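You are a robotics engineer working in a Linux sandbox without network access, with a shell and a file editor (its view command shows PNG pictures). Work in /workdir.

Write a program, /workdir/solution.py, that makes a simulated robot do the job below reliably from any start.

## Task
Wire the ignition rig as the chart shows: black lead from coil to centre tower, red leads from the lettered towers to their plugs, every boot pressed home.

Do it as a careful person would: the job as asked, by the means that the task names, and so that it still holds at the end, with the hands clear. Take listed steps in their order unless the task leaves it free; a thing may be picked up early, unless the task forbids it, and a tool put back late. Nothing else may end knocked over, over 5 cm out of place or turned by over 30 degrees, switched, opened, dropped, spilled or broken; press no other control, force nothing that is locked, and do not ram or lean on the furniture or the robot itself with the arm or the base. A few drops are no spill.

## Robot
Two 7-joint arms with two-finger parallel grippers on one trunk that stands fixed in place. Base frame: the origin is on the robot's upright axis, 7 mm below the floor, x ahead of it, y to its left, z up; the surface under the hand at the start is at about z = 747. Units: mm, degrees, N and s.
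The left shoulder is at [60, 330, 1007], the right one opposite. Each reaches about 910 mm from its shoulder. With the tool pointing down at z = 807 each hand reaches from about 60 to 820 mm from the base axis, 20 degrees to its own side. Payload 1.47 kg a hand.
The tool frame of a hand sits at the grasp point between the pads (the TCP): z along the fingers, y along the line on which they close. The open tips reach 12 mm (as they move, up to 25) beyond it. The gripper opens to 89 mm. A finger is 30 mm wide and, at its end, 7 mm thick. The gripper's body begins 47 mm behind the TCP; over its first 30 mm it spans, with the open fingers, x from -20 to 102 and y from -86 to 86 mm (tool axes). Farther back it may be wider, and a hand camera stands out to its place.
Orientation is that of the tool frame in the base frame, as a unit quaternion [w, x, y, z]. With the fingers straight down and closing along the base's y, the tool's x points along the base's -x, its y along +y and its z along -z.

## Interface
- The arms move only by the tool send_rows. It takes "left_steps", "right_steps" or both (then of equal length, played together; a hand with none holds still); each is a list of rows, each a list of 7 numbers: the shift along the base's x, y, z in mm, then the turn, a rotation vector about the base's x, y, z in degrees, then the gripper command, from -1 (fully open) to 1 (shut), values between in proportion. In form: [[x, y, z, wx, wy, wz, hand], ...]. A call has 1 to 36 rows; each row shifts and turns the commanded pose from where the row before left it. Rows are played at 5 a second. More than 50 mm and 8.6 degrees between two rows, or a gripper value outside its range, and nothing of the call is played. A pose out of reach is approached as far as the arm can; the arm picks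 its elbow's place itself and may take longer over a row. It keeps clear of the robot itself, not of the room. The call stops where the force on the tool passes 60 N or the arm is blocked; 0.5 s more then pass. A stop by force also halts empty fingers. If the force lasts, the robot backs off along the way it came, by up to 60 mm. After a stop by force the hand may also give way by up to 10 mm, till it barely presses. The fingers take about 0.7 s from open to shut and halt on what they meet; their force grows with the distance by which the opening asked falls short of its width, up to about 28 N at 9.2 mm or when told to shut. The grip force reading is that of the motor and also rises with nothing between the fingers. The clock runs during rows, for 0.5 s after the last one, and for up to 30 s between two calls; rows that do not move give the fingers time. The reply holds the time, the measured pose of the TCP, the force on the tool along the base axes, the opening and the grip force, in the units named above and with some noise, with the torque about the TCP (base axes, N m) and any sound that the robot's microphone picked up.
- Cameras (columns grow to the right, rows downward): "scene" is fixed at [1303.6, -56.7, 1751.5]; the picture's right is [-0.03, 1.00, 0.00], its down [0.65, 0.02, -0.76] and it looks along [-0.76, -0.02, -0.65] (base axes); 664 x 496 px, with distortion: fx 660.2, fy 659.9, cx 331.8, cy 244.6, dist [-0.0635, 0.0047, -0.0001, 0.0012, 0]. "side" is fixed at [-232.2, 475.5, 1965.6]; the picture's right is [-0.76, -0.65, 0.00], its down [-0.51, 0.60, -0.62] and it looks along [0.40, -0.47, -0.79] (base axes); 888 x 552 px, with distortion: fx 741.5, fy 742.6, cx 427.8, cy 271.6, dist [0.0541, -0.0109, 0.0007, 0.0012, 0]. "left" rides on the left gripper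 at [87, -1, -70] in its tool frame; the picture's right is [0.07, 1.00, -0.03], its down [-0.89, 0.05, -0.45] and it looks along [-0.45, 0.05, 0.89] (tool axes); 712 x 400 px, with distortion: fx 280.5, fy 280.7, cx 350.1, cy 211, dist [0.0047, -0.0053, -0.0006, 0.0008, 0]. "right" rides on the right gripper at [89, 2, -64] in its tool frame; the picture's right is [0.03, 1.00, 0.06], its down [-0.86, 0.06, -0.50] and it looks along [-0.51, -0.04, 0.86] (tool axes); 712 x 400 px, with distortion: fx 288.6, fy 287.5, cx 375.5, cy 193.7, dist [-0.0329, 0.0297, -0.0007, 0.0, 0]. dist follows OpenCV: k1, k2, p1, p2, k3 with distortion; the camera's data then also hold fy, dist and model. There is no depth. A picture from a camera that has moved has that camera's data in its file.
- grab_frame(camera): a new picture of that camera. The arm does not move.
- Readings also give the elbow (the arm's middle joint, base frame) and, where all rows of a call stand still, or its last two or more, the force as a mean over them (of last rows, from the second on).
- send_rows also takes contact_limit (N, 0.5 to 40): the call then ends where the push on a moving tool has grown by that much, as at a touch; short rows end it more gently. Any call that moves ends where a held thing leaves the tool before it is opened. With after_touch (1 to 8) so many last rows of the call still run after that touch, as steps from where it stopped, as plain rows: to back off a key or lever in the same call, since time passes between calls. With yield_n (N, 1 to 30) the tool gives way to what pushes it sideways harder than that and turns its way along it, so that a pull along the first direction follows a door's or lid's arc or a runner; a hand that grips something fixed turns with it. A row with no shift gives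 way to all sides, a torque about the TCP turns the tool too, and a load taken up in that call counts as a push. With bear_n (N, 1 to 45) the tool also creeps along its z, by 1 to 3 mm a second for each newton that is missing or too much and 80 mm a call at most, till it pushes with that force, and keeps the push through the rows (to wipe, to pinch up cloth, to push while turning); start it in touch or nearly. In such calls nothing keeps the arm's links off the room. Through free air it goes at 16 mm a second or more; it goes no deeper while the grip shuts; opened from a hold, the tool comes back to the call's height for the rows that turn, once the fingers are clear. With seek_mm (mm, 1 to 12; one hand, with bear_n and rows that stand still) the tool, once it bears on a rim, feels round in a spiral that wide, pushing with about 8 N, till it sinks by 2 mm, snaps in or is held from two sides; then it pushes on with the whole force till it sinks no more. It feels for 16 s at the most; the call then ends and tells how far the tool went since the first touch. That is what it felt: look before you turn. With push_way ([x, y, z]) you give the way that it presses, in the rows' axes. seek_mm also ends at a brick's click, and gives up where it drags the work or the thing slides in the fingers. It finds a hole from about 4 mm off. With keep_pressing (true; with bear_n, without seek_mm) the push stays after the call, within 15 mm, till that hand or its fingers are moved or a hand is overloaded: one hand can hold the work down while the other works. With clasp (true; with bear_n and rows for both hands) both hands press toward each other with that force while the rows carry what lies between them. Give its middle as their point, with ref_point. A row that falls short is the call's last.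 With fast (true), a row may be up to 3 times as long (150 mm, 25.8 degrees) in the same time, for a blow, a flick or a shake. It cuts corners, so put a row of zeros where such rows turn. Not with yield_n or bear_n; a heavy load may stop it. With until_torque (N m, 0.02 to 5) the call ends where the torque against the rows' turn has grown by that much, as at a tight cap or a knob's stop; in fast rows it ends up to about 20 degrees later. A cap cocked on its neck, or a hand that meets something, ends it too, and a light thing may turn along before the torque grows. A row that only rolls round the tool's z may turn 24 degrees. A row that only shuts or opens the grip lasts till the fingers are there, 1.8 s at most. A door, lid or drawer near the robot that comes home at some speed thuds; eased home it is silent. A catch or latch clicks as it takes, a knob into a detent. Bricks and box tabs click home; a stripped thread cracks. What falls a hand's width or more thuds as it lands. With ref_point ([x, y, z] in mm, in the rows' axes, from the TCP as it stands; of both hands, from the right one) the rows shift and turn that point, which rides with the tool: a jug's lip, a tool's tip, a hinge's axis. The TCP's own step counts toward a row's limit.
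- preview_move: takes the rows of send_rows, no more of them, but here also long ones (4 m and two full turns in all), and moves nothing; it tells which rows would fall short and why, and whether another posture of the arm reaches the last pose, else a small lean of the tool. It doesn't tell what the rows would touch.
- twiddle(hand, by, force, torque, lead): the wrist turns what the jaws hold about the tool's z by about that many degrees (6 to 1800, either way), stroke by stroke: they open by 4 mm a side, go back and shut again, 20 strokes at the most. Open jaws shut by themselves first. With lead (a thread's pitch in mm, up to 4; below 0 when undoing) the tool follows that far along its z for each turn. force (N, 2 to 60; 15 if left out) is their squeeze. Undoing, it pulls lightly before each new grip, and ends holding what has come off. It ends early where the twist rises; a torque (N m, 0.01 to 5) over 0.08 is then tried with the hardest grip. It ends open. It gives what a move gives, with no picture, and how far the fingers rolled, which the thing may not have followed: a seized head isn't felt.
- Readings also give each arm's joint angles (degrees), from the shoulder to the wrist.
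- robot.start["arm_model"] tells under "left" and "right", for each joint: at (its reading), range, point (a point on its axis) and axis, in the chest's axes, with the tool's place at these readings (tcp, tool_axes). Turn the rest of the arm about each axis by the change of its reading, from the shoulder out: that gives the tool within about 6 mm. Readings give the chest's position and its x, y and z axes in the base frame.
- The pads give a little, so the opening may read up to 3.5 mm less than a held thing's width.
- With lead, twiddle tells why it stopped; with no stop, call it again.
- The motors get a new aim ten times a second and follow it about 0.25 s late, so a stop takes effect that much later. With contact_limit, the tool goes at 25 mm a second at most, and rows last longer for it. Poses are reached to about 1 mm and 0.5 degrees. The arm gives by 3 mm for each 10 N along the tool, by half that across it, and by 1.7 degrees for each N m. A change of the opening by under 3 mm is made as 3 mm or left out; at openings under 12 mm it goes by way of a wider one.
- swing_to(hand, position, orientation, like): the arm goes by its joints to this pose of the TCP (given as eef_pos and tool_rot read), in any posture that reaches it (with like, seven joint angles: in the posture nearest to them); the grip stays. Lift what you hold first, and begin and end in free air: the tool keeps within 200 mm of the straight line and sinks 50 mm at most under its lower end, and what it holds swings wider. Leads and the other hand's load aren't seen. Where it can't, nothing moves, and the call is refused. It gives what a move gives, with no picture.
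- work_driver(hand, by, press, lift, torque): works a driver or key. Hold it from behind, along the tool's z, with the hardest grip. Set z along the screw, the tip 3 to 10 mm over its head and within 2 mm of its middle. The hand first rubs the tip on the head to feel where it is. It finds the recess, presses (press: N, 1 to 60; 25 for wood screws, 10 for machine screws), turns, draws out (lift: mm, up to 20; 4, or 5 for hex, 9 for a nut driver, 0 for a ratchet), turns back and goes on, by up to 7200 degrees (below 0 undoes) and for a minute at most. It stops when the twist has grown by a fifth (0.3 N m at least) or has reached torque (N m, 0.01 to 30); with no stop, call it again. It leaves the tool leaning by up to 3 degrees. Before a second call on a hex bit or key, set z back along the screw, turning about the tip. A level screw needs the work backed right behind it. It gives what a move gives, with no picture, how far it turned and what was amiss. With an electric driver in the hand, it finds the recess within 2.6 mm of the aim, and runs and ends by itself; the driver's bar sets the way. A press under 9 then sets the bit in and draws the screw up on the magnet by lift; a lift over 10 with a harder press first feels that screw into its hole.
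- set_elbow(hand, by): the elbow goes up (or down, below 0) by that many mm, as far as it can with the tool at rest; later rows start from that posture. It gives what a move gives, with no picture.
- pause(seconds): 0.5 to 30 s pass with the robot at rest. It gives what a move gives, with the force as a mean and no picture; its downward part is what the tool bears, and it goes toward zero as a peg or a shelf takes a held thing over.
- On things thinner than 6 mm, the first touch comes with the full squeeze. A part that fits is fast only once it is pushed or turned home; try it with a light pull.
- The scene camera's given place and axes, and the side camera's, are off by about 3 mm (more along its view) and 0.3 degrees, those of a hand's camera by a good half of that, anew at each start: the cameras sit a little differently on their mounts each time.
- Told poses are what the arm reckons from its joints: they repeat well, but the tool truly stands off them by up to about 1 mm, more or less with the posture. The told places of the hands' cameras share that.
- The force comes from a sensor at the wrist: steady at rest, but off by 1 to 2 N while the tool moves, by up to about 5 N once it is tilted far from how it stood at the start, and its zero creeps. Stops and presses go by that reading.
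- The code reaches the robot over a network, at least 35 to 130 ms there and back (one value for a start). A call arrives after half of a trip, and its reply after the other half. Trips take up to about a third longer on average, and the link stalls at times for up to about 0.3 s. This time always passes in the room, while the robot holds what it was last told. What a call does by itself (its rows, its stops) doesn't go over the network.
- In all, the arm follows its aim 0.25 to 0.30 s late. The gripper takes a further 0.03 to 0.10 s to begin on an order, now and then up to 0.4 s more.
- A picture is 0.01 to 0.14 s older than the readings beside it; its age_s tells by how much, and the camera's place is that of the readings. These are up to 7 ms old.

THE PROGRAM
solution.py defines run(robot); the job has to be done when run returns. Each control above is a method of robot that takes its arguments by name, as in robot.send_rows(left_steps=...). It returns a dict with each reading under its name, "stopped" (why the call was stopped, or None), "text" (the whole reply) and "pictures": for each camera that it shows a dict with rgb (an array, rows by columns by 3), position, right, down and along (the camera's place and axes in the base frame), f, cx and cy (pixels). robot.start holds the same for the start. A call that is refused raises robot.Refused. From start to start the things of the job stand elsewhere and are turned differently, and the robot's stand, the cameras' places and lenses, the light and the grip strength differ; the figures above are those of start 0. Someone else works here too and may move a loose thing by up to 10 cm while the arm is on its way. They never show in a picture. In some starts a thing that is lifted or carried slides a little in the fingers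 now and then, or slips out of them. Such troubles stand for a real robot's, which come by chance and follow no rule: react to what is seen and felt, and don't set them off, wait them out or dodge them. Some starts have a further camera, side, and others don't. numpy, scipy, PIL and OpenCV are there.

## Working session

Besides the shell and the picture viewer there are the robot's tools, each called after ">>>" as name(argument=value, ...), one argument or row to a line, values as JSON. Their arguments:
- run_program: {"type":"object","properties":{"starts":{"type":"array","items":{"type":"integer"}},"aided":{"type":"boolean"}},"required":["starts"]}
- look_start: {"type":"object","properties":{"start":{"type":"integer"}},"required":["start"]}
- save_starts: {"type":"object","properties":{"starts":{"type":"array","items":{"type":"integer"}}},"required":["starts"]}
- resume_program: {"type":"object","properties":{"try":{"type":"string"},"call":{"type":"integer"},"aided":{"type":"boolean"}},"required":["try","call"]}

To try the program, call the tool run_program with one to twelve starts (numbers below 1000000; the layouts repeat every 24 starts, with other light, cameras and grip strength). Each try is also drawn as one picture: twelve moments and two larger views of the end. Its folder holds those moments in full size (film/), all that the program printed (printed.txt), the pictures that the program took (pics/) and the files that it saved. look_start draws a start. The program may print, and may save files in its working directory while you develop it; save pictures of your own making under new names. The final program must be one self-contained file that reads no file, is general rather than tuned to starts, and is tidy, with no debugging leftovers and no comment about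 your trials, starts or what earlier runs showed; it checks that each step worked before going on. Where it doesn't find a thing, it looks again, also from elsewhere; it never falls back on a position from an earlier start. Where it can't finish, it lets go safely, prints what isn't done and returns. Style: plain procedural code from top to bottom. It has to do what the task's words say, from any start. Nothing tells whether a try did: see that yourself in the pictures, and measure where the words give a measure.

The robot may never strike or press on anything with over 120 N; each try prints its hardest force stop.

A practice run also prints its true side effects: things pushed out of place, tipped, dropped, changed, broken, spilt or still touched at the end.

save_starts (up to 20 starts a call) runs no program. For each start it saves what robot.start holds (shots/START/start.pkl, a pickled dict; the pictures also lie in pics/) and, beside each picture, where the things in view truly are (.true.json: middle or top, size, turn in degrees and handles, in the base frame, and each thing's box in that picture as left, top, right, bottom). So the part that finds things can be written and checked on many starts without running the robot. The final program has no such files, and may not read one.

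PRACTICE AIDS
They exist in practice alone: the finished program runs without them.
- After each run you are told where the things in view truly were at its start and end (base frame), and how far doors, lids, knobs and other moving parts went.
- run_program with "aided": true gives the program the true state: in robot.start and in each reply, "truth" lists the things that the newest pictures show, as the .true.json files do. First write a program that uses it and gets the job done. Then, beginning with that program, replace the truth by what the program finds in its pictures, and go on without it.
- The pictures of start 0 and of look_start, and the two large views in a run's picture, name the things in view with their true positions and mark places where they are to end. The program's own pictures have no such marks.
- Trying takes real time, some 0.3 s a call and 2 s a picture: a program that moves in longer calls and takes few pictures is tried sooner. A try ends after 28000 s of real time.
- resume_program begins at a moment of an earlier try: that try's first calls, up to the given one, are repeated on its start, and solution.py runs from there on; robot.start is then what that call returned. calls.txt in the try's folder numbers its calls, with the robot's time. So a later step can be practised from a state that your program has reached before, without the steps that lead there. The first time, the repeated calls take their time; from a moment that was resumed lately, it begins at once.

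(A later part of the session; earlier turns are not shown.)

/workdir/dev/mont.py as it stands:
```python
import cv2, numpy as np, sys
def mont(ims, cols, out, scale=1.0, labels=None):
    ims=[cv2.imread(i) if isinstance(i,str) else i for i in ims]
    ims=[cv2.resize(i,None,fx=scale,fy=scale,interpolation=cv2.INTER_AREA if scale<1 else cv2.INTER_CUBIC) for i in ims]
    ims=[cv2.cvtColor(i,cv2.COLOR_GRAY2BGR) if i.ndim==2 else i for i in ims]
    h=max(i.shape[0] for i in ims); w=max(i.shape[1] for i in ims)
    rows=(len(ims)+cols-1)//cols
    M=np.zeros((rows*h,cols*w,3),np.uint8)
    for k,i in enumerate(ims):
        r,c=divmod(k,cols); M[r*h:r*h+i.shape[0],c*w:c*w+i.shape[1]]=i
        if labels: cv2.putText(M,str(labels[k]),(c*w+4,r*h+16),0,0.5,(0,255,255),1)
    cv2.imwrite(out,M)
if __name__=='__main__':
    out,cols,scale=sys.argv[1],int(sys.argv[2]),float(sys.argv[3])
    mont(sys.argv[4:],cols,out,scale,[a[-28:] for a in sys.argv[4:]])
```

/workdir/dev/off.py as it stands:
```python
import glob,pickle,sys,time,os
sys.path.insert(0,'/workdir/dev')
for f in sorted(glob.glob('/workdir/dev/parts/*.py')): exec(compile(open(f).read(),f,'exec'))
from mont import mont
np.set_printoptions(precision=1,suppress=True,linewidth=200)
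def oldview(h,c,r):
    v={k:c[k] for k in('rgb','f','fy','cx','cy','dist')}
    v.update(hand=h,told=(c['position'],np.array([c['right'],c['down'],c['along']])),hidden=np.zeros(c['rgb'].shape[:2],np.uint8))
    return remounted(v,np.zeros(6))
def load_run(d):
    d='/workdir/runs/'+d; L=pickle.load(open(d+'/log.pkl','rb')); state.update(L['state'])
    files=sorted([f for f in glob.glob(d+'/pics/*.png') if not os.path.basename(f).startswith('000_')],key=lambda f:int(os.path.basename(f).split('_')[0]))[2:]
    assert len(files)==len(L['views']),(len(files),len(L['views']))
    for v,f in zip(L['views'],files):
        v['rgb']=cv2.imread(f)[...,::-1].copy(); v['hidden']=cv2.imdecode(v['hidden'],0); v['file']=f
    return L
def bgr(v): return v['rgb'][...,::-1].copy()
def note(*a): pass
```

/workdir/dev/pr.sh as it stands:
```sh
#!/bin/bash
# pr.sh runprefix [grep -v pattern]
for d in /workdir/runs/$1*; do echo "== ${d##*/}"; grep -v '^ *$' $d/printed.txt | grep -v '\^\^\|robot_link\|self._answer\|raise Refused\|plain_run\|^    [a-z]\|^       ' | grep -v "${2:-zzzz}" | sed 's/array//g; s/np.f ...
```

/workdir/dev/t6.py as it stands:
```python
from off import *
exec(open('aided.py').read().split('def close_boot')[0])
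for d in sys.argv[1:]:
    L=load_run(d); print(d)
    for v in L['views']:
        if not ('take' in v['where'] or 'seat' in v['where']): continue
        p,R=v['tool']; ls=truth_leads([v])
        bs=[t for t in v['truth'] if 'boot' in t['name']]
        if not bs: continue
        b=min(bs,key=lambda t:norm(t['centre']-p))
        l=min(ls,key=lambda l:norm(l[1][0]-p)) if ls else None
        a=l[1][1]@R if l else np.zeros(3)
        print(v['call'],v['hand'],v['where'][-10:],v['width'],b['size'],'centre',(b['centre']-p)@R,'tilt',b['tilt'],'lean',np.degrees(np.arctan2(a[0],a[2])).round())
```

>>> run_program(
  starts=[2,4,15,6],
  aided=true,
)

```text
start 2: the program ran to its end; ended at 366 s after 302 calls; force stops 1, the hardest at 60 N; side effects: none; picture: runs/010_start2/film.png
truly, at the start (base frame, mm): black ignition lead middle [521.0, 42.0, 739.0]; black lead boot middle [508.0, 186.0, 743.0], turned 0.0 degrees; black lead boot middle [508.0, -98.0, 743.0], turned -23.0 degrees; red ignition lead middle [334.0, -38.0, 739.0]; red lead boot middle [349.0, 217.0, 743.0], turned -5.0 degrees; red lead boot middle [298.0, -290.0, 743.0], turned -13.0 degrees; red ignition lead middle [369.0, -49.0, 739.0]; red lead boot middle [379.0, 205.0, 743.0], turned 1.0 degrees; red lead boot middle [332.0, -301.0, 743.0], turned -6.0 degrees; red ignition lead middle [398.0, -118.0, 739.0]; red lead boot middle [409.0, 138.0, 743.0], turned -3.0 degrees; red lead boot middle [382.0, -373.0, 743.0], turned -3.0 degrees; red ignition lead middle [427.0, -133.0, 739.0]; red lead boot middle [486.0, 112.0, 743.0], turned -26.0 degrees; red lead boot middle [437.0, -383.0, 743.0], turned 20.0 degrees; wiring chart middle [871.0, -241.0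, 873.0], turned -98.0 degrees
truly, at the end (base frame, mm): black ignition lead middle [567.0, 83.0, 926.0]; black lead boot middle [495.0, 166.0, 851.0], turned 22.0 degrees; black lead boot middle [621.0, 19.0, 876.0], turned -68.0 degrees; red ignition lead middle [334.0, -38.0, 739.0]; red lead boot middle [347.0, 217.0, 743.0], turned -4.0 degrees; red lead boot middle [298.0, -290.0, 743.0], turned -13.0 degrees; red ignition lead middle [414.0, -53.0, 754.0]; red lead boot middle [363.0, 186.0, 743.0], turned -2.0 degrees; red lead boot middle [572.0, -214.0, 784.0], turned 87.0 degrees; red ignition lead middle [419.0, -15.0, 750.0]; red lead boot middle [406.0, 219.0, 743.0], turned -15.0 degrees; red lead boot middle [576.0, -159.0, 784.0], turned 87.0 degrees; red ignition lead middle [443.0, 63.0, 749.0]; red lead boot middle [434.0, 306.0, 743.0], turned -12.0 degrees; red lead boot middle [579.0, -104.0, 783.0], turned 94.0 degrees

start 4: the program ran to its end; ended at 595 s after 459 calls; force stops 0; side effects: ig red2 lead a is still touched; ig red3 lead is still touched; picture: runs/010_start4/film.png
truly, at the start (base frame, mm): black ignition lead middle [605.0, 152.0, 755.0]; black lead boot middle [597.0, 297.0, 759.0], turned -11.0 degrees; black lead boot middle [606.0, 6.0, 759.0], turned -13.0 degrees; red ignition lead middle [359.0, -111.0, 753.0]; red lead boot middle [422.0, 138.0, 759.0], turned -19.0 degrees; red lead boot middle [328.0, -366.0, 759.0], turned 3.0 degrees; red ignition lead middle [460.0, 49.0, 754.0]; red lead boot middle [419.0, 300.0, 759.0], turned 10.0 degrees; red lead boot middle [431.0, -201.0, 759.0], turned -21.0 degrees; red ignition lead middle [477.0, -94.0, 756.0]; red lead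 boot middle [538.0, 156.0, 760.0], turned -27.0 degrees; red lead boot middle [428.0, -347.0, 759.0], turned -10.0 degrees; red ignition lead middle [514.0, 29.0, 754.0]; red lead boot middle [482.0, 284.0, 759.0], turned 5.0 degrees; red lead boot middle [538.0, -228.0, 759.0], turned 5.0 degrees
truly, at the end (base frame, mm): black ignition lead middle [713.0, 85.0, 971.0]; black lead boot middle [713.0, 147.0, 888.0], turned -45.0 degrees; black lead boot middle [701.0, 21.0, 897.0], turned -27.0 degrees; red ignition lead middle [601.0, -117.0, 898.0]; red lead boot middle [720.0, -6.0, 884.0], turned 91.0 degrees; red lead boot middle [628.0, -260.0, 801.0], turned 69.0 degrees; red ignition lead middle [510.0, -27.0, 772.0]; red lead boot middle [511.0, 220.0, 761.0], turned -15.0 degrees; red lead boot middle [634.0, -206.0, 800.0], turned 83.0 degrees; red ignition lead middle [504.0, 18.0, 776.0]; red lead boot middle [497.0, 260.0, 798.0], turned -12.0 degrees; red lead boot middle [641.0, -152.0, 800.0], turned 84.0 degrees; red ignition lead middle [510.0, 75.0, 774.0]; red lead boot middle [491.0, 318.0, 796.0], turned -10.0 degrees; red lead boot middle [647.0, -98.0, 799.0], turned 85.0 degrees

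start 15: the program ran to its end; ended at 647 s after 520 calls; force stops 0; side effects: none; picture: runs/010_start15/film.png
truly, at the start (base frame, mm): black ignition lead middle [432.0, 83.0, 749.0]; black lead boot middle [406.0, 231.0, 751.0], turned 13.0 degrees; black lead boot middle [448.0, -67.0, 751.0], turned 170.0 degrees; red ignition lead middle [262.0, -56.0, 745.0]; red lead boot middle [268.0, 201.0, 750.0], turned -1.0 degrees; red lead boot middle [232.0, -308.0, 750.0], turned -29.0 degrees; red ignition lead middle [298.0, 50.0, 745.0]; red lead boot middle [305.0, 307.0, 750.0], turned -2.0 degrees; red lead boot middle [288.0, -207.0, 750.0], turned -1.0 degrees; red ignition lead middle [334.0, -15.0, 745.0]; red lead boot middle [328.0, 242.0, 750.0], turned 1.0 degrees; red lead boot middle [336.0, -272.0, 750.0], turned 1.0 degrees; red ignition lead middle [424.0, 127.0, 745.0]; red lead boot middle [465.0, 381.0, 750.0], turned -10.0 degrees; red lead boot middle [382.0, -127.0, 750.0], turned -9.0 degrees; wiring chart middle [761.0, -187.0, 883.0], turned -96.0 degrees
truly, at the end (base frame, mm): black ignition lead middle [557.0, 160.0, 960.0]; black lead boot middle [547.0, 223.0, 878.0], turned 3.0 degrees; black lead boot middle [547.0, 98.0, 886.0], turned -145.0 degrees; red ignition lead middle [465.0, -61.0, 895.0]; red lead boot middle [569.0, 73.0, 874.0], turned 119.0 degrees; red lead boot middle [506.0, -190.0, 792.0], turned 73.0 degrees; red ignition lead middle [473.0, -1.0, 875.0]; red lead boot middle [571.0, 123.0, 874.0], turned 8.0 degrees; red lead boot middle [507.0, -136.0, 791.0], turned 89.0 degrees; red ignition lead middle [432.0, -5.0, 891.0]; red lead boot middle [521.0, 74.0, 874.0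], turned 21.0 degrees; red lead boot middle [508.0, -81.0, 791.0], turned 92.0 degrees; red ignition lead middle [436.0, 41.0, 894.0]; red lead boot middle [522.0, 124.0, 874.0], turned -17.0 degrees; red lead boot middle [508.0, -26.0, 791.0], turned 91.0 degrees

start 6: the program ran to its end; ended at 731 s after 582 calls; force stops 0; side effects: ig red3 lead a is still touched; picture: runs/010_start6/film.png
truly, at the start (base frame, mm): black ignition lead middle [457.0, 3.0, 743.0]; black lead boot middle [494.0, 148.0, 741.0], turned 166.0 degrees; black lead boot middle [437.0, -146.0, 741.0], turned -8.0 degrees; red ignition lead middle [347.0, 7.0, 737.0]; red lead boot middle [321.0, 261.0, 741.0], turned 2.0 degrees; red lead boot middle [379.0, -246.0, 741.0], turned 2.0 degrees; red ignition lead middle [449.0, 25.0, 737.0]; red lead boot middle [387.0, 272.0, 741.0], turned 12.0 degrees; red lead boot middle [530.0, -217.0, 741.0], turned 24.0 degrees; red ignition lead middle [418.0, -168.0, 737.0]; red lead boot middle [373.0, 84.0, 741.0], turned 10.0 degrees; red lead boot middle [458.0, -420.0, 741.0], turned 10.0 degrees; red ignition lead middle [442.0, -71.0, 737.0]; red lead boot middle [379.0, 176.0, 741.0], turned 14.0 degrees; red lead boot middle [493.0, -321.0, 741.0], turned 8.0 degrees
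truly, at the end (base frame, mm): black ignition lead middle [582.0, 93.0, 947.0]; black lead boot middle [576.0, 156.0, 867.0], turned -175.0 degrees; black lead boot middle [590.0, 32.0, 875.0], turned 75.0 degrees; red ignition lead middle [527.0, -117.0, 889.0]; red lead boot middle [615.0, 10.0, 865.0], turned 93.0 degrees; red lead boot middle [584.0, -257.0, 784.0], turned 80.0 degrees; red ignition lead middle [487.0, -39.0, 886.0]; red lead boot middle [562.0, 54.0, 864.0], turned -22.0 degrees; red lead boot middle [568.0, -95.0, 783.0], turned 96.0 degrees; red ignition lead middle [525.0, -74.0, 867.0]; red lead boot middle [610.0, 60.0, 863.0], turned 4.0 degrees; red lead boot middle [580.0, -204.0, 783.0], turned 95.0 degrees; red ignition lead middle [350.0, -61.0, 750.0]; red lead boot middle [155.0, 98.0, 749.0], turned 56.0 degrees; red lead boot middle [575.0, -150.0, 783.0], turned 98.0 degrees
```

```bash
cd /workdir; dev/pr.sh 010 'push.*] $\|relaxed\|heard snap'
```

```text
== 010_start15
rig [545.5  98.6 739.8  -1. ] 0.6076578 90 {'left': ([ 0.1,  2.7,  1.1, -0.1,  0.1,  0. ]), 'right': ([ 1.7,  3.4,  1.3, -0.1, -0.2,  0.1])}
plan 1.4 left 45 [-0.1 -0.1 -1. ] [ 30.4  26.7  -0.  119.8 -24.8  72.1 149.1] coil [ 0.5 -0.9  0. ] [ -1.5   3.2  -0.1 136.8  72.   41.3  59.7]
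dangling [-211.9  -89.9   44. ] [ 0.1 -0.5 -0.8]
plan 1.1 right 45 [ 0.1  0.8 -0.5] [ 51.6   1.3   0.5 149.6   4.5  13.8 140.1] centre [0.5 0.9 0. ] [ 43.2  20.4   0.2 115.2  87.4  11.   81.3]
depth coil 8.589949871254362 [ 0.  -1.2  5.4]
  push [-0.5 -1.1  2.2] [-3.2 -1.3  8.4] [ 0.  -0.5 -0.1] [-1.6 -0.1 -1.6] snap
depth centre 7.989949871254339 [1.1 0.7 6. ]
  push [1.1 0.7 1.6] [-1.9 -1.5  9.9] [ 0.3 -0.2 -0.3] [1.  0.3 0.7] snap
plan 1.9 right 85 [ 0.  0. -1.] [ 32.4   7.7   0.4 145.3  -7.3  30.6 139.4] 1 [ 0.  0. -1.] [ 34.3  23.8   0.4 114.1  -4.9  38.1  39.3]
depth 1 9.954204331856133 [-4.   0.3 -1.7]
  push [-0.  -0.  -1.9] [-9.9 -1.2  1.6] [ 0.1  0.1 -0.2] [-0.1  2.  -0.2] snap
plan 2.1 right 85 [-0.1  0.  -1. ] [ 12.   -4.2   0.1 159.5  -6.   33.2 107.2] 2 [ 0.  0. -1.] [ 29.2  19.1   0.3 121.4  -4.6  35.2  34.1]
depth 2 9.47010601863057 [-4.5  0.1 -0.1]
  push [-0.1  0.1 -0.2] [-13.   -1.2   2.8] [-0.1 -0.   0. ] [-1.2  3.   0.2] snap
plan 2.3 right 85 [-0.1  0.  -1. ] [ 27.3  -8.3   0.2 163.8  -1.7  33.4 118.7] 3 [ 0.  0. -1.] [ 23.6  15.2   0.2 127.4  -4.   32.9  28. ]
depth 3 9.587584035112265 [-4.4 -0.2 -0.6]
  push [ 0.8 -0.  -0.1] [-12.9  -1.2   3.5] [0.  0.3 0.4] [-0.4  2.1 -0.3] snap
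plan 4.8 right 70 [-0.1  0.1 -1. ] [ 16.7 -16.7  -1.5 170.9 -12.9  46.1 144.7] 4 [ 0.  0. -1.] [ 15.5   7.5   0.2 143.8 -30.9  11.   46. ]
depth 4 11.224714650089842 [-2.8 -0.3  0.1]
  push [ 1.2 -0.5 -0. ] [-9.1 -1.3  2.9] [0.2 0.2 0.3] [-0.2  1.8 -0.5] snap
plan 4.1 left 45 [-0.1 -0.  -1. ] [ 63.1  16.7  -9.  138.  -15.2  68.9 156.8] C [0.5 0.9 0. ] [ 44.5  32.3   0.1  94.3 -45.9  73.3 -54.6]
depth C 8.589949871254362 [0.2 0.6 5.4]
  push [-0.2  0.8  0.1] [-2.5  1.9 15.1] [-0.5 -0.1 -0.2] [ 4.2 -1.4  1.4] snap
plan 8.8 right 68 [ 0.  0. -1.] [ 63.   36.8   5.4 107.8  16.3  15.5 -35.6] B [ 0.9 -0.5  0. ] [ 61.8  52.9   0.2  72.5 -70.4  79.8 -55.8]
depth B 9.578601277691973 [ 0.6 -0.3  4.4]
  push [ 0.6 -0.4 -0.8] [-1.4 -0.5 11.2] [-0.2  0.1  0.2] [-1.3 -1.  -1.7] snap
plan 2.7 right 45 [ 0.  0. -1.] [ 56.7  45.6   6.6 111.1 -15.8 -21.1   2.4] D [ 0.9 -0.4  0. ] [ 56.   27.8   0.2 102.8 -57.   56.2 -64. ]
depth D 8.689949871254385 [ 2.2 -0.5  5.3]
  push [ 2.4 -0.4  0.4] [ 0.6 -1.5 12.2] [ 0.2  0.2 -0.1] [-1.2 -1.4 -0.9] snap
plan 2.1 left 45 [ 0.  0. -1.] [  9.   10.7   0.1 148.5 -90.8  40.5 149.9] A [ 0.6 -0.8  0. ] [ 19.6  -0.2   0.  141.8  93.2  23.2  61.2]
depth A 8.489949871254339 [ 0.7 -1.3  5.5]
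  push [ 0.7 -1.2  0.8] [-2.1 -0.9 12.6] [-0.3 -0.4 -0.1] [-1.5 -1.2 -1. ] snap
END clock 646.7 cpu 18 wired ['coil', 'centre', '1', '2', '3', '4', 'C', 'B', 'D', 'A']
== 010_start2
rig [620.7  18.1 734.   -4. ] 0.5768425 103 {'left': ([ 2.3,  2.6, -0.2,  0. ,  0. ,  0.3]), 'right': ([ 0.1,  1.2,  1.2, -0. , -0.3,  0.1])}
plan 1.4 left 45 [ 0.  0. -1.] [ 34.2  39.   -0.1 101.9 -36.   73.7 148.3] coil [ 0.4 -0.9  0. ] [  8.1  18.6  -0.  118.1  71.4  38.2  66.9]
dangling [-162.6 -100.5   74.6] [-0.2 -0.6 -0.8]
plan 1.0 right 45 [ 0.3  0.7 -0.6] [ 33.8   6.1   0.3 134.   -0.9  32.4 144.4] centre [0.7 0.7 0. ] [ 34.   23.    0.2 112.4  87.5  10.1  82.2]
depth coil 8.11588399187724 [-0.2 -0.5  5.9]
   !! 114 t=145.9 send_rows left [-1.   0.2 -3.   0.2  0.4  0.1] {} -> [619.6, 161.6, 875.8] F[0.7, -0.5, 1.0] w16.5 q[  6  18   1 118  72  37  66] stopped in row 3 (left hand): the force on the tool passed its limit at 
  push [-0.4 -0.4 -0.5] [ 0.1 -0.5  0.5] [-0.4 -0.2  0.2] [ 0.6  0.8 -1.2] snap
   !! 115 t=148.3 send_rows left [ 3.3 -0.4 14.6 -1.  -1.  -0.3] {} -> [623.0, 161.2, 890.3] F[0.1, 0.0, 1.0] w16.5 q[  6  17   1 117  71  39  66]  pop
depth centre 7.915883991877308 [0.7 0.4 6.1]
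  push [0.5 0.7 0.4] [-2.7 -0.6 20.9] [ 0.1 -0.2 -0.2] [ 3.8 -3.6  0.9] snap
plan 1.5 right 85 [ 0.  0. -1.] [ -8.    7.8   0.  148.9 -12.2  21.3  73.1] 1 [ 0.  0. -1.] [ 23.7  27.9   0.3 108.8  -4.   39.   30.9]
depth 1 8.182735724924488 [-5.8  0.2 -1.8]
  push [ 0.2 -0.  -1.6] [-18.4   0.2   1.6] [-0.2  0.2  0.2] [0.9 4.  0.2] snap
plan 1.7 right 85 [ 0.  0. -1.] [ -7.4   0.    0.1 158.6 -13.7  21.5  98.3] 2 [ 0.  0. -1.] [ 18.5  24.2   0.2 114.8  -3.4  36.4  25.3]
depth 2 8.795857337661403 [-5.2  0.2 -0.6]
  push [ 0.2 -0.2 -0.9] [-15.4   0.5   1.6] [0.1 0.2 0.1] [ 0.1  2.1 -0.1] snap
plan 4.3 right 85 [-0.1  0.  -1. ] [  6.6  -4.    0.1 161.1  -6.4  31.3 107.5] 3 [ 0.  0. -1.] [ 12.9  21.3   0.2 119.5  -2.7  34.5  19.2]
depth 3 9.09583740098427 [-4.9  0.4 -0.8]
  push [ 0.7  0.1 -1. ] [-18.    0.3   3.4] [0.2 0.2 0.2] [1.2 2.7 0.3] snap
plan 4.1 right 85 [ 0.  0. -1.] [59.8 39.9  0.9 95.5 -7.9 44.7 94. ] 4 [ 0.  0. -1.] [  6.9  19.2   0.2 122.7  -1.8  33.2  12.5]
   !! 299 t=364.3 send_rows right [0. 0. 0. 0. 0. 0.] {} -> [369.8, 194.3, 776.8] F[-0.3, -1.4, 1.7] w0.0 q[60 38  0 95 -6 44 93] stopped in row 1 (right hand): the held thing left the tool; the commanded pose is now the
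Traceback (most recent call last):
RuntimeError: the fingers missed the boot
END clock 365.8 cpu 12 wired ['coil', 'centre', '1', '2', '3']
== 010_start4
rig [699.   22.6 748.8  -6.8] 0.64361054 90 {'left': ([ 0.8,  3.3, -0.7,  0.3,  0.1, -0. ]), 'right': ([-1.1,  1.8,  1.1,  0.3,  0.2,  0. ])}
plan 1.3 left 45 [ 0.  0. -1.] [ 19.6  36.   -0.2 105.6 -52.6  61.2 135.6] coil [ 0.4 -0.9  0. ] [ 5.  31.7 -0.1 96.4 60.6 45.7 75.9]
dangling [-96.7 -48.6  38. ] [ 0.1 -0.4 -0.9]
plan 0.8 right 45 [ 0.3  0.9 -0.4] [ 30.4  26.5   0.6 116.5  21.8  13.7 114.2] centre [0.7 0.7 0. ] [ 29.8  32.    0.3  99.1  65.5  11.9 103.7]
depth coil 6.548876776639531 [-0.8 -0.7  7.5]
  push [-0.9 -0.5  1.2] [-0.9  0.  18.6] [-0.1  0.  -0.1] [-3.8 -1.6 -0.9] snap
depth centre 6.9488767766395085 [0.1 0.2 7.1]
  push [-0.  -0.   2.1] [-1.5 -0.9 16.2] [ 0.2 -0.3 -0. ] [ 3.3 -0.9  0.8] snap
plan 1.6 right 85 [ 0.  0. -1.] [ 12.6  21.2   0.1 123.7  -8.5  36.1 104.6] 1 [ 0.  0. -1.] [21.8 38.6  0.2 88.3 -3.4 48.8 30.9]
depth 1 8.442875453010988 [-5.6 -0.3 -1.2]
  push [ 0.  -0.6 -1.4] [-17.6  -1.    1.6] [0.1 0.2 0.3] [0.3 3.8 0.1] snap
plan 1.8 right 85 [ 0.  0. -1.] [ -1.9   3.6   0.1 149.4 -10.5  28.1 107.8] 2 [ 0.  0. -1.] [17.2 34.   0.2 96.  -3.  45.5 26.2]
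depth 2 7.311984664404586 [-6.7 -0.6 -1. ]
  push [-0.6 -0.3 -1. ] [-18.8  -0.3   2.5] [-0.   0.2  0.2] [ 0.6  3.5 -0.2] snap
plan 1.9 right 85 [ 0.  0. -1.] [ 19.4   8.    0.2 142.8  -7.4  32.5 134.4] 3 [ 0.  0. -1.] [ 12.2  30.4   0.2 101.9  -2.5  43.   21. ]
depth 3 8.341717843857896 [-5.7 -0.4 -0.5]
  push [-1.5 -0.5 -0.6] [-16.7   0.    5.1] [-0.   0.1  0.1] [ 0.3  3.3 -0.5] snap
plan 2.1 right 85 [-0.1  0.  -1. ] [ -6.   -8.7  -0.2 162.4 -10.5  33.7  92.6] 4 [ 0.  0. -1.] [  7.   27.8   0.1 106.2  -1.9  41.1  15.3]
depth 4 9.55814501235925 [-4.4 -0.2 -1.1]
  push [ 0.3 -0.5 -0.9] [-16.1   0.4   2.6] [0.2 0.1 0.3] [ 1.1  3.4 -0.2] snap
plan 5.6 right 45 [ 0.  0. -1.] [  48.6   29.5    0.2  117.7   97.9   28.  -130.8] C [0.6 0.8 0. ] [23.5 35.   0.2 94.5 65.9 22.3 93.9]
depth C 8.048876776639531 [0.1 0.7 6. ]
  push [-0.1  0.6 -0.2] [-1.   0.4 17.7] [ 0.2 -0.1 -0.3] [ 3.6 -1.3  1.2] snap
plan 6.2 left 45 [ 0.  0. -1.] [ 37.6  21.9   0.1 128.4 -50.4  60.1 147.3] B [ 0.8 -0.6  0. ] [ 16.4  32.8  11.2 101.6  58.8   4.  109.2]
depth B -2.4511232233604687 [ 0.4 -0.1 16.5]
   !! 428 t=551.7 send_rows left [-63.6  47.7  49.5   0.    0.    0. ] {} -> [627.9, 121.0, 940.5] F[-0.4, 0.2, -0.3] w25.9 q[ 22  10   0 122  71   9  99]  thud
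  heard thud
plan 4.0 right 45 [-0. -0. -1.] [ 46.8  49.5   9.9  87.9  67.3  11.  -89.9] D [ 0.9 -0.4  0. ] [ 38.6  34.4   0.2  92.8 -60.3  45.3 -77.7]
Traceback (most recent call last):
RuntimeError: the fingers missed the boot
END clock 595.0 cpu 16 wired ['coil', 'centre', '1', '2', '3', '4', 'C', 'B']
== 010_start6
rig [588.9  32.3 731.6   5.8] 0.64812595 110 {'left': ([ 2. ,  2.7,  0.8, -0. , -0. ,  0.3]), 'right': ([ 1.5, -0.8,  2.5,  0.1, -0. , -0.1])}
plan 7.1 left 45 [ 0.1 -0.  -1. ] [ 44.7  32.4  -4.1 115.3 -47.4  61.  154.4] coil [ 0.5 -0.9  0. ] [  8.3   9.7  -0.  130.5  77.2  35.6  62.1]
dangling [-177.7 -108.9   71.9] [ 0.1 -0.6 -0.8]
plan 1.0 right 45 [ 0.3  0.8 -0.6] [ 33.3  -3.3   0.4 151.1  -5.6  15.7 136.4] centre [0.5 0.9 0. ] [ 33.4  20.3   0.2 116.   85.5  17.2  76.6]
depth coil 2.145293745069125 [-0.3 -0.6 11.9]
  push [-0.8  1.  -8.8] [ 0.3  1.  16.7] [0.5 0.1 0.4] [-3.4 -1.9 -0.8] snap
depth centre 6.045293745069216 [0.3 0.2 8. ]
  push [-0.3  0.4  0.4] [-2.1 -0.8 12.6] [ 0.   0.1 -0.3] [ 2.3 -1.1  0. ] snap
plan 6.4 right 85 [ 0.1  0.1 -1. ] [ 13.   19.8   0.2 133.4 -11.6  18.9  91.4] 1 [ 0.  0. -1.] [ 24.7  27.1   0.3 110.7  -3.   37.6  21.5]
depth 1 0.5417180993385458 [-13.5   0.2   0.2]
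  push [-1.3  0.5  2.1] [-13.   -2.2   3.5] [-0.4  0.3 -0.1] [-0.2  2.3 -0.4] snap
plan 1.7 right 85 [ 0.  0. -1.] [  1.8  15.6   0.1 137.  -10.9  27.2  93. ] 2 [ 0.  0. -1.] [ 19.2  24.6   0.3 114.7  -2.2  35.9  15.4]
depth 2 9.205883811084822 [-4.8  0.3 -0.7]
  push [-0.2  0.3 -0.7] [-13.7  -2.6   3.5] [-0.   0.1  0. ] [0.2 2.4 0.2] snap
plan 1.7 right 85 [ 0.  0. -1.] [-12.3  11.9  -0.  143.1 -11.7  23.6  79.4] 3 [ 0.  0. -1.] [ 13.4  23.    0.2 117.2  -1.3  34.8   8.9]
depth 3 5.590950895751554 [-8.4  0.1 -0.4]
  push [-0.2  0.3  0.4] [-14.4  -2.    3.7] [-0.  -0.2  0. ] [0.  1.7 0. ] snap
plan 1.8 right 85 [ 0.  0. -1.] [ 15.    1.6   0.2 156.6 -12.2  23.6 116.4] 4 [ 0.  0. -1.] [  7.5  22.3   0.2 118.4  -0.4  34.3   2.2]
depth 4 9.548945421420457 [-4.5  0.4 -1.1]
  push [ 0.3  0.2 -1.1] [-14.5  -1.    2.6] [ 0.2  0.2 -0.2] [ 0.2  1.9 -0.1] snap
plan 4.0 left 45 [ 0.  0. -1.] [ 81.5  32.8 -24.9 117.2  -3.4  74.7 158.5] C [0.4 0.9 0. ] [ 46.2  55.7   0.   56.1 -41.   89.1 -59.3]
REFUSED left [566.5 -63.1 908.4] [574.8 -82.5 908.8] [ 57.1  66.  -14.4  33.6 -28.3 102.5 -67.2] [ 57.1  69.4 -16.3  31.  -25.9 102.5 -67.5] [ 330.3 -489.4 1070.2]
{'text': 'left hand would fall short: row 1 (row 1: the arm is stretched; short by 17.0 mm and 2.0 degrees; no clear posture reaches the last pose from here; it does with the tool turned by [-4.0, -10.0, -11.0] degrees a
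   rows: None [-6.7 14.6 -0.3] [-1.5 -0.9  0.1] [ 55.9  74.4 -17.8  18.4 -25.1 107.9 -70.7]
depth C 8.84529374506917 [0.4 0.7 5.2]
  push [ 0.3  0.7 -0.4] [-1.8  1.4 16.7] [ 0.1 -0.5  0.1] [ 1.9 -1.2  0.7] snap
plan 7.9 left 45 [ 0.  0. -1.] [ 62.1  24.4 -12.7 128.4 -24.8  66.  156.9] B [ 0.9 -0.4  0. ] [ 17.2  20.2  16.1 133.2  29.1 -20.3 154.3]
depth B 7.945293745069193 [-0.3  0.2  6.1]
  push [-0.8  0.2 -0.2] [-1.6  0.6 13.2] [-0.4 -0.1  0.4] [-0.9 -1.2 -0.5] snap
plan 4.7 right 45 [ 0.  0. -1.] [  59.6   37.8    0.2  107.   108.    20.  -129.3] D [ 1.  -0.2  0. ] [ 42.   19.5   0.3 117.9 -74.4  35.2 -67.2]
depth D 1.6452937450691252 [-0.2  0.5 12.4]
  heard 
   !! 509 t=642.6 swing_to right [ 53.5  -6.8   3.1 126.  -62.   50.4 -74.2] {} -> [444.8, 27.5, 1041.8] F[-0.5, 0.3, 0.2] w23.2 q[ 52  -6   4 126 -61  50 -74]  thud
plan 2.2 left 45 [ 0.  0. -1.] [ 34.   14.9  -4.2 143.8 -49.8  55.7 155.7] A [ 0.7 -0.7  0. ] [ 30.3  11.6   0.  128.2 107.4  12.   60.6]
depth A 6.045293745069216 [0.9 0.  8. ]
  push [0.1 0.2 0.7] [-0.9  0.7 13.3] [0.  0.1 0.1] [-1.9 -0.9 -0.6] snap
END clock 731.2 cpu 18 wired ['coil', 'centre', '1', '2', '3', '4', 'C', 'B', 'D', 'A']
```

```bash
cd /workdir/dev; python3 t6.py 010_start6 | awk '$1<135 || ($1>470 && $1<512)'; python3 t6.py 010_start4 | awk '$1>385 && $1<432'; grep -A16 'depth B' ../runs/010_start4/printed.txt | cut -c1-60; grep -A16 'depth D' ../runs/010_start6/printed.txt| cut -c1-60; ls ../runs/010_start15/film; ls ../runs/010_start15/pics | tail -n 12
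```

```text
010_start6
72 left lose_views 90.0 [17.0, 17.0, 44.0] centre [-12.3 -41.1  96.2] tilt 90 lean 58.0
74 left lose_views 88.8 [17.0, 17.0, 44.0] centre [-8.  52.2 93.1] tilt 90 lean 58.0
79 left d_job/take 16.8 [17.0, 17.0, 44.0] centre [-12.4  -0.6  23.6] tilt 90 lean 45.0
81 left d_job/take 16.8 [17.0, 17.0, 44.0] centre [-12.9  -0.3  23.3] tilt 90 lean 45.0
93 right lose_views 88.8 [17.0, 17.0, 44.0] centre [ -0.9 -31.  100.1] tilt 37 lean 35.0
95 right lose_views 88.8 [17.0, 17.0, 44.0] centre [ 4.1 59.7 98.7] tilt 37 lean 35.0
100 right d_job/take 16.8 [17.0, 17.0, 44.0] centre [-9.9  0.  20.7] tilt 36 lean 43.0
102 right d_job/take 16.8 [17.0, 17.0, 44.0] centre [-9.8 -0.3 20.2] tilt 37 lean 45.0
106 left /seat_boot 15.9 [17.0, 17.0, 44.0] centre [-12.8  -0.8  24.4] tilt 8 lean 50.0
108 left /seat_boot 15.9 [17.0, 17.0, 44.0] centre [-12.6  -0.1  24.5] tilt 8 lean 49.0
122 left /seat_boot 15.9 [17.0, 17.0, 44.0] centre [-18.4  -0.8  15.3] tilt 5 lean 46.0
126 left /seat_boot 23.2 [17.0, 17.0, 44.0] centre [-53.8  -1.  131.5] tilt 5 lean 47.0
131 right /seat_boot 16.8 [17.0, 17.0, 44.0] centre [-10.9  -0.1  20.7] tilt 1 lean 44.0
133 right /seat_boot 16.8 [17.0, 17.0, 44.0] centre [-10.   -0.1  20.8] tilt 1 lean 45.0
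472 right lose_views 88.8 [17.0, 17.0, 44.0] centre [ 5.5 59.1 98.9] tilt 90 lean 62.0
478 right d_job/take 15.9 [17.0, 17.0, 44.0] centre [-14.3   0.2  23.1] tilt 91 lean 45.0
480 right d_job/take 15.9 [17.0, 17.0, 44.0] centre [-14.5   0.   23.5] tilt 91 lean 45.0
485 right /seat_boot 15.9 [17.0, 17.0, 44.0] centre [-14.4   0.8  23.4] tilt 2 lean 48.0
487 right /seat_boot 15.9 [17.0, 17.0, 44.0] centre [-14.3   0.3  23.4] tilt 2 lean 48.0
504 right /seat_boot 15.9 [17.0, 17.0, 44.0] centre [-29.9  -0.1   7.2] tilt 3 lean 40.0
508 right /seat_boot 23.2 [17.0, 17.0, 44.0] centre [-71.3  35.9 -71.1] tilt 107 lean -76.0
392 left lose_views 88.8 [19.0, 19.0, 50.0] centre [-16.6 -50.1  96.6] tilt 90 lean 57.0
394 left lose_views 88.8 [19.0, 19.0, 50.0] centre [-22.8  39.6  97.1] tilt 90 lean 57.0
399 left d_job/take 18.1 [19.0, 19.0, 50.0] centre [-14.6  -0.3  21.5] tilt 90 lean 45.0
401 left d_job/take 18.1 [19.0, 19.0, 50.0] centre [-14.4  -0.1  21.6] tilt 90 lean 45.0
406 left /seat_boot 18.1 [19.0, 19.0, 50.0] centre [-14.5  -0.2  21.5] tilt 0 lean 45.0
408 left /seat_boot 18.1 [19.0, 19.0, 50.0] centre [-14.6   0.4  21.6] tilt 1 lean 47.0
425 left /seat_boot 18.1 [19.0, 19.0, 50.0] centre [-29.6   0.4   6.6] tilt 1 lean 46.0
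429 left /seat_boot 25.9 [19.0, 19.0, 50.0] centre [-0.8 71.6 74.5] tilt 1 lean 44.0
depth B -2.4511232233604687 [ 0.4 -0.1 16.5]
  push [ 0.4 -0.1 16.5] [ 0.2 -0.2  0.5] [-0.4 -0.3 -0.2] [-
  push [ 0.7 -0.3 16.6] [-0.6  0.3  3.6] [ 0.2 -0.   0.2] [-
  push [ 0.9 -0.3 16.5] [-2.1  1.   6.4] [-0.  -0.1  0.2] [-
  push [ 0.9 -0.3 16.4] [-2.3  0.4  9.2] [-0.1 -0.4  0.2] [-
  push [ 1.2  0.1 16.6] [-1.1  0.  11.9] [-0.4 -0.2 -0.2] [-
  push [ 1.3 -0.2 16.6] [-2.6  1.5 15.1] [ 0.1 -0.2 -0.2] [-
  push [ 1.3 -0.1 16.6] [-2.4  0.2 17.6] [-0.3 -0.2  0.1] [-
  push [ 1.6 -0.3 16.4] [-4.   1.2 20.5] [-0.3 -0.4  0.1] [-
  push [ 1.6 -0.2 16.5] [-1.3  0.5 22.6] [-0.1 -0.4 -0. ] [-
  push [ 2.  -0.4 16.4] [-2.3  1.  25.6] [ 0.  -0.  -0.1] [-
  push [ 2.9 -0.4 12.6] [ 0.1 -0.7 23.8] [-0.  -0.1 -0. ] [-
  push [ 2.8 -0.4  9.5] [ 0.6 -0.7 23.8] [-0.  -0.1 -0.1] [-
  push [ 3.4 -0.5  5.3] [ 2.8 -1.4 22.7] [0.2 0.  0.6] [-3.6
  push [ 3.7 -0.4  4.1] [-1.6  1.6 26.1] [-0.  -0.1 -0. ] [-
  relaxed [ 3.3  0.1 -4. ] [-0.2  0.2  0.2] [0.3 0.5 0.2]
   !! 428 t=551.7 send_rows left [-63.6  47.7  49.5   0.    
depth D 1.6452937450691252 [-0.2  0.5 12.4]
  push [-0.2  0.5 12.4] [0.3 0.3 1.2] [-0.1 -0.2 -0.2] [ 0.1
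  push [ 0.1  0.4 12.4] [-0.5 -0.6  4.9] [ 0.1 -0.1  0.2] [-
  push [ 0.2  0.7 12.4] [-0.9 -0.6  8.4] [ 0.1 -0.2 -0.3] [-
  push [ 0.3  0.9 12.5] [-2.7 -2.1 12.9] [ 0.  -0.4  0. ] [-
  push [ 0.8  1.1 12.4] [-1.6 -2.  16.1] [ 0.3 -0.6 -0.1] [-
  push [ 1.7  1.2 12. ] [-0.7 -1.7 19. ] [-0.1 -0.   0.4] [-
  push [ 2.7  1.4 11.7] [ 0.2 -1.3 21.8] [ 0.2 -0.1 -0.3] [-
  push [ 3.7  1.2 10. ] [ 0.8 -1.4 23.6] [ 0.1 -0.2  0. ] [-
  push [3.2 1.3 3. ] [ 1.7  0.4 18.4] [-0.   0.2  0.2] [-1. 
  push [3.2 1.2 0.4] [ 0.7  0.2 19.1] [0.  0.2 0.1] [-0.8 -4
  push [ 3.1  1.2 -2.3] [ 0.4  0.1 19.6] [ 0.2 -0.1 -0.3] [-
  push [ 3.4  1.3 -5.2] [ 0.5  0.1 19.3] [-0.1  0.1  0.1] [-
  push [ 3.5  1.3 -8.7] [ 0.8  0.5 19. ] [-0.1  0.1  0.2] [-
  push [ 3.6  1.7 -9.8] [-0.4 -0.3 21.8] [0.1 0.  0. ] [-0.2
  relaxed [ 3.8  1.8 -9.7] [0.5 0.3 2.9] [ 0.3  0.3 -0. ]
  heard 
00_0s.png
01_27s.png
02_63s.png
03_87s.png
04_110s.png
05_157s.png
06_196s.png
07_275s.png
08_343s.png
09_425s.png
10_583s.png
11_647s.png
550_left.json
550_left.png
554_left.json
554_left.png
559_left.json
559_left.png
561_left.json
561_left.png
564_left.json
564_left.png
567_left.json
567_left.png
```

```bash
cd /workdir/dev; awk '$1>=472 && $1<=480' ../runs/010_start6/moves.txt | cut -c1-170;  awk '$1>=394 && $1<=400' ../runs/010_start4/moves.txt | cut -c1-170; awk '$1>=74 && $1<=80' ../runs/010_start6/moves.txt | cut -c1-170; for s in 15 4 6 2; do python3 t6.py 010_start$s | grep 'job/take' | awk 'NR%2==0' | cut -d' ' -f1,2,4,8- | tr '\n' ';'; echo; done; python3 - <<'E'
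from off import *
L=load_run('010_start15'); vs=L['views']
sel=[v for v in vs if 'seat' in v['where']][-16:]
mont([bgr(v) for v in sel[1::4]+vs[-4:]],2,'../v/a.png')
E
```

```text
473 t=595.3 send_rows right [0. 0. 0. 0. 0. 0.] {} -> [309.2, 184.9, 828.6] F[-0.4, 0.1, 0.2] w32.8 q[ 57  20   7 124  43  13 -60]  
474 t=596.7 swing_to right [ 58.8  26.3   3.8 116.5  72.1  16.5 -90.7] {} -> [338.4, 203.5, 815.4] F[-0.6, 0.0, 0.1] w32.8 q[ 56  26   6 116  71  15 -90]  
475 t=598.2 swing_to right [  60.1   32.3    0.   109.6  100.5   19.1 -121. ] {} -> [367.6, 222.9, 801.8] F[-0.6, -0.1, 0.1] w32.8 q[  58   32    1  109  100   18 -121]  
476 t=600.6 send_rows right [  0.1   0.8 -39.5  -0.2  -0.2   0. ] {} -> [369.2, 224.4, 766.5] F[-0.6, -1.6, 5.5] w33.2 q[  59   37    1  106  107   19 -129]  
477 t=601.9 send_rows right [0. 0. 0. 0. 0. 0.] {} -> [371.3, 223.8, 767.4] F[2.2, -0.4, 5.4] w15.9 q[  58   37    1  106  107   19 -129]  
479 t=603.4 send_rows right [ 0.  0. 40.  0.  0.  0.] {} -> [367.7, 223.8, 802.9] F[-0.6, 0.1, -0.1] w15.9 q[  58   32    1  109   99   18 -120]  
395 t=509.9 send_rows left [0. 0. 0. 0. 0. 0.] {} -> [403.3, 181.7, 851.4] F[-0.1, -0.1, 0.2] w33.5 q[ 34   1   4 138 -36  58 139]  
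396 t=511.3 swing_to left [ 38.2  16.1   0.  128.9 -47.9  63.8 143. ] {} -> [452.9, 197.9, 820.2] F[-0.1, 0.1, 0.2] w33.5 q[ 38  16   0 128 -47  63 142]  
397 t=513.8 send_rows left [ -0.3   0.  -39.9   0.2  -0.2  -0.1] {} -> [453.9, 197.4, 783.5] F[-0.4, 0.7, 8.1] w33.5 q[ 38  21   0 128 -50  60 147]  
398 t=514.8 send_rows left [0. 0. 0. 0. 0. 0.] {} -> [455.4, 196.3, 784.5] F[2.5, -0.8, 8.6] w18.1 q[ 38  21   0 128 -50  60 147]  
400 t=516.4 send_rows left [ 0.  0. 40.  0.  0.  0.] {} -> [452.4, 198.1, 820.4] F[-0.2, -0.2, -0.2] w18.1 q[ 38  16   0 128 -48  63 143]  
75 t=102.3 send_rows left [0. 0. 0. 0. 0. 0.] {} -> [435.5, 118.5, 825.4] F[-0.1, -0.1, 0.3] w32.8 q[ 40  16   1 121 -31  62 138]  
76 t=103.5 swing_to left [ 41.6  26.4  -0.  117.  -47.4  65.4 152.5] {} -> [484.8, 141.6, 802.0] F[0.1, -0.2, 0.5] w32.8 q[ 41  26   0 116 -46  65 152]  
77 t=105.9 send_rows left [  4.7   0.  -39.9   0.2  -0.3  -0.1] {} -> [490.7, 141.7, 765.5] F[-0.8, 1.1, 8.6] w33.2 q[ 42  32  -1 115 -49  62 155]  
78 t=107.2 send_rows left [0. 0. 0. 0. 0. 0.] {} -> [492.0, 139.9, 766.2] F[2.1, -1.3, 8.2] w16.8 q[ 42  32  -1 114 -49  62 155]  
80 t=109.5 send_rows left [-5.1  1.3 39.7  0.   0.   0. ] {} -> [484.1, 144.4, 801.4] F[-0.2, 0.2, 0.0] w16.8 q[ 42  26   0 117 -47  65 152]  
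75 left 17.9 centre [-11.1   0.1  19.4] tilt 88 lean 45.0;97 right 17.9 centre [-11.3   0.3  18.7] tilt 35 lean 45.0;158 right 17.5 centre [-7.8 -0.2 17.9] tilt 90 lean 85.0;201 right 18.2 centre [-7.1 -0.1 19.2] tilt 90 lean 85.0;245 right 18.2 centre [-7.3  0.4 19.1] tilt 90 lean 85.0;290 right 18.2 centre [-8.2  0.5 21.3] tilt 90 lean 70.0;337 left 18.2 centre [-12.5   0.5  18.6] tilt 90 lean 43.0;390 right 18.6 centre [-8.4 -0.4 19.8] tilt 90 lean 68.0;441 right 19.4 centre [-10.4   0.1  18.6] tilt 90 lean 42.0;487 left 18.6 centre [-10.8  -0.1  18.8] tilt 90 lean 45.0;
78 left 18.1 centre [-11.9  -0.3  19. ] tilt 90 lean 42.0;101 right 18.4 centre [-12.3   0.2  17.2] tilt 28 lean 46.0;169 right 18.1 centre [-10.1   0.4  17.9] tilt 90 lean 85.0;213 right 18.1 centre [-8.1  0.5 19.2] tilt 90 lean 85.0;257 right 18.1 centre [-8.1  0.3 19.2] tilt 90 lean 82.0;300 right 18.9 centre [-9.8  0.2 18.5] tilt 91 lean 88.0;350 right 19.2 centre [-11.4   0.1  17.4] tilt 90 lean 45.0;401 left 18.1 centre [-14.4  -0.1  21.6] tilt 90 lean 45.0;459 right 23.2 centre [-12.7   3.3  17.6] tilt 90 lean 47.0;
81 left 16.8 centre [-12.9  -0.3  23.3] tilt 90 lean 45.0;102 right 16.8 centre [-9.8 -0.3 20.2] tilt 37 lean 45.0;176 right 16.8 centre [-5.2 -0.7 21.6] tilt 90 lean 85.0;225 right 15.9 centre [-4.7  0.5 19.2] tilt 90 lean 85.0;272 right 15.9 centre [-5.2  0.1 20.3] tilt 90 lean 82.0;321 right 15.9 centre [-5.1 -0.4 18.1] tilt 90 lean 85.0;372 left 16.8 centre [-9.6  0.5 20.6] tilt 90 lean 45.0;425 left 16.8 centre [-9.7  0.6 20.4] tilt 90 lean 45.0;480 right 15.9 centre [-14.5   0.   23.5] tilt 91 lean 45.0;542 left 16.4 centre [-9.8 -0.4 20.4] tilt 90 lean 45.0;
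79 left 16.5 centre [-10.2  -0.8  20.7] tilt 89 lean 42.0;100 right 16.5 centre [-9.3 -0.7 20.9] tilt 40 lean 45.0;169 right 15.9 centre [-5.9 -0.4 19.7] tilt 90 lean 82.0;214 right 15.9 centre [-6.  -0.3 18.9] tilt 90 lean 85.0;258 right 16.8 centre [-6.2 -0.5 19.7] tilt 90 lean 82.0;302 right 0.0 centre [-7.5 13.6 72.5] tilt 91 lean -91.0;
```

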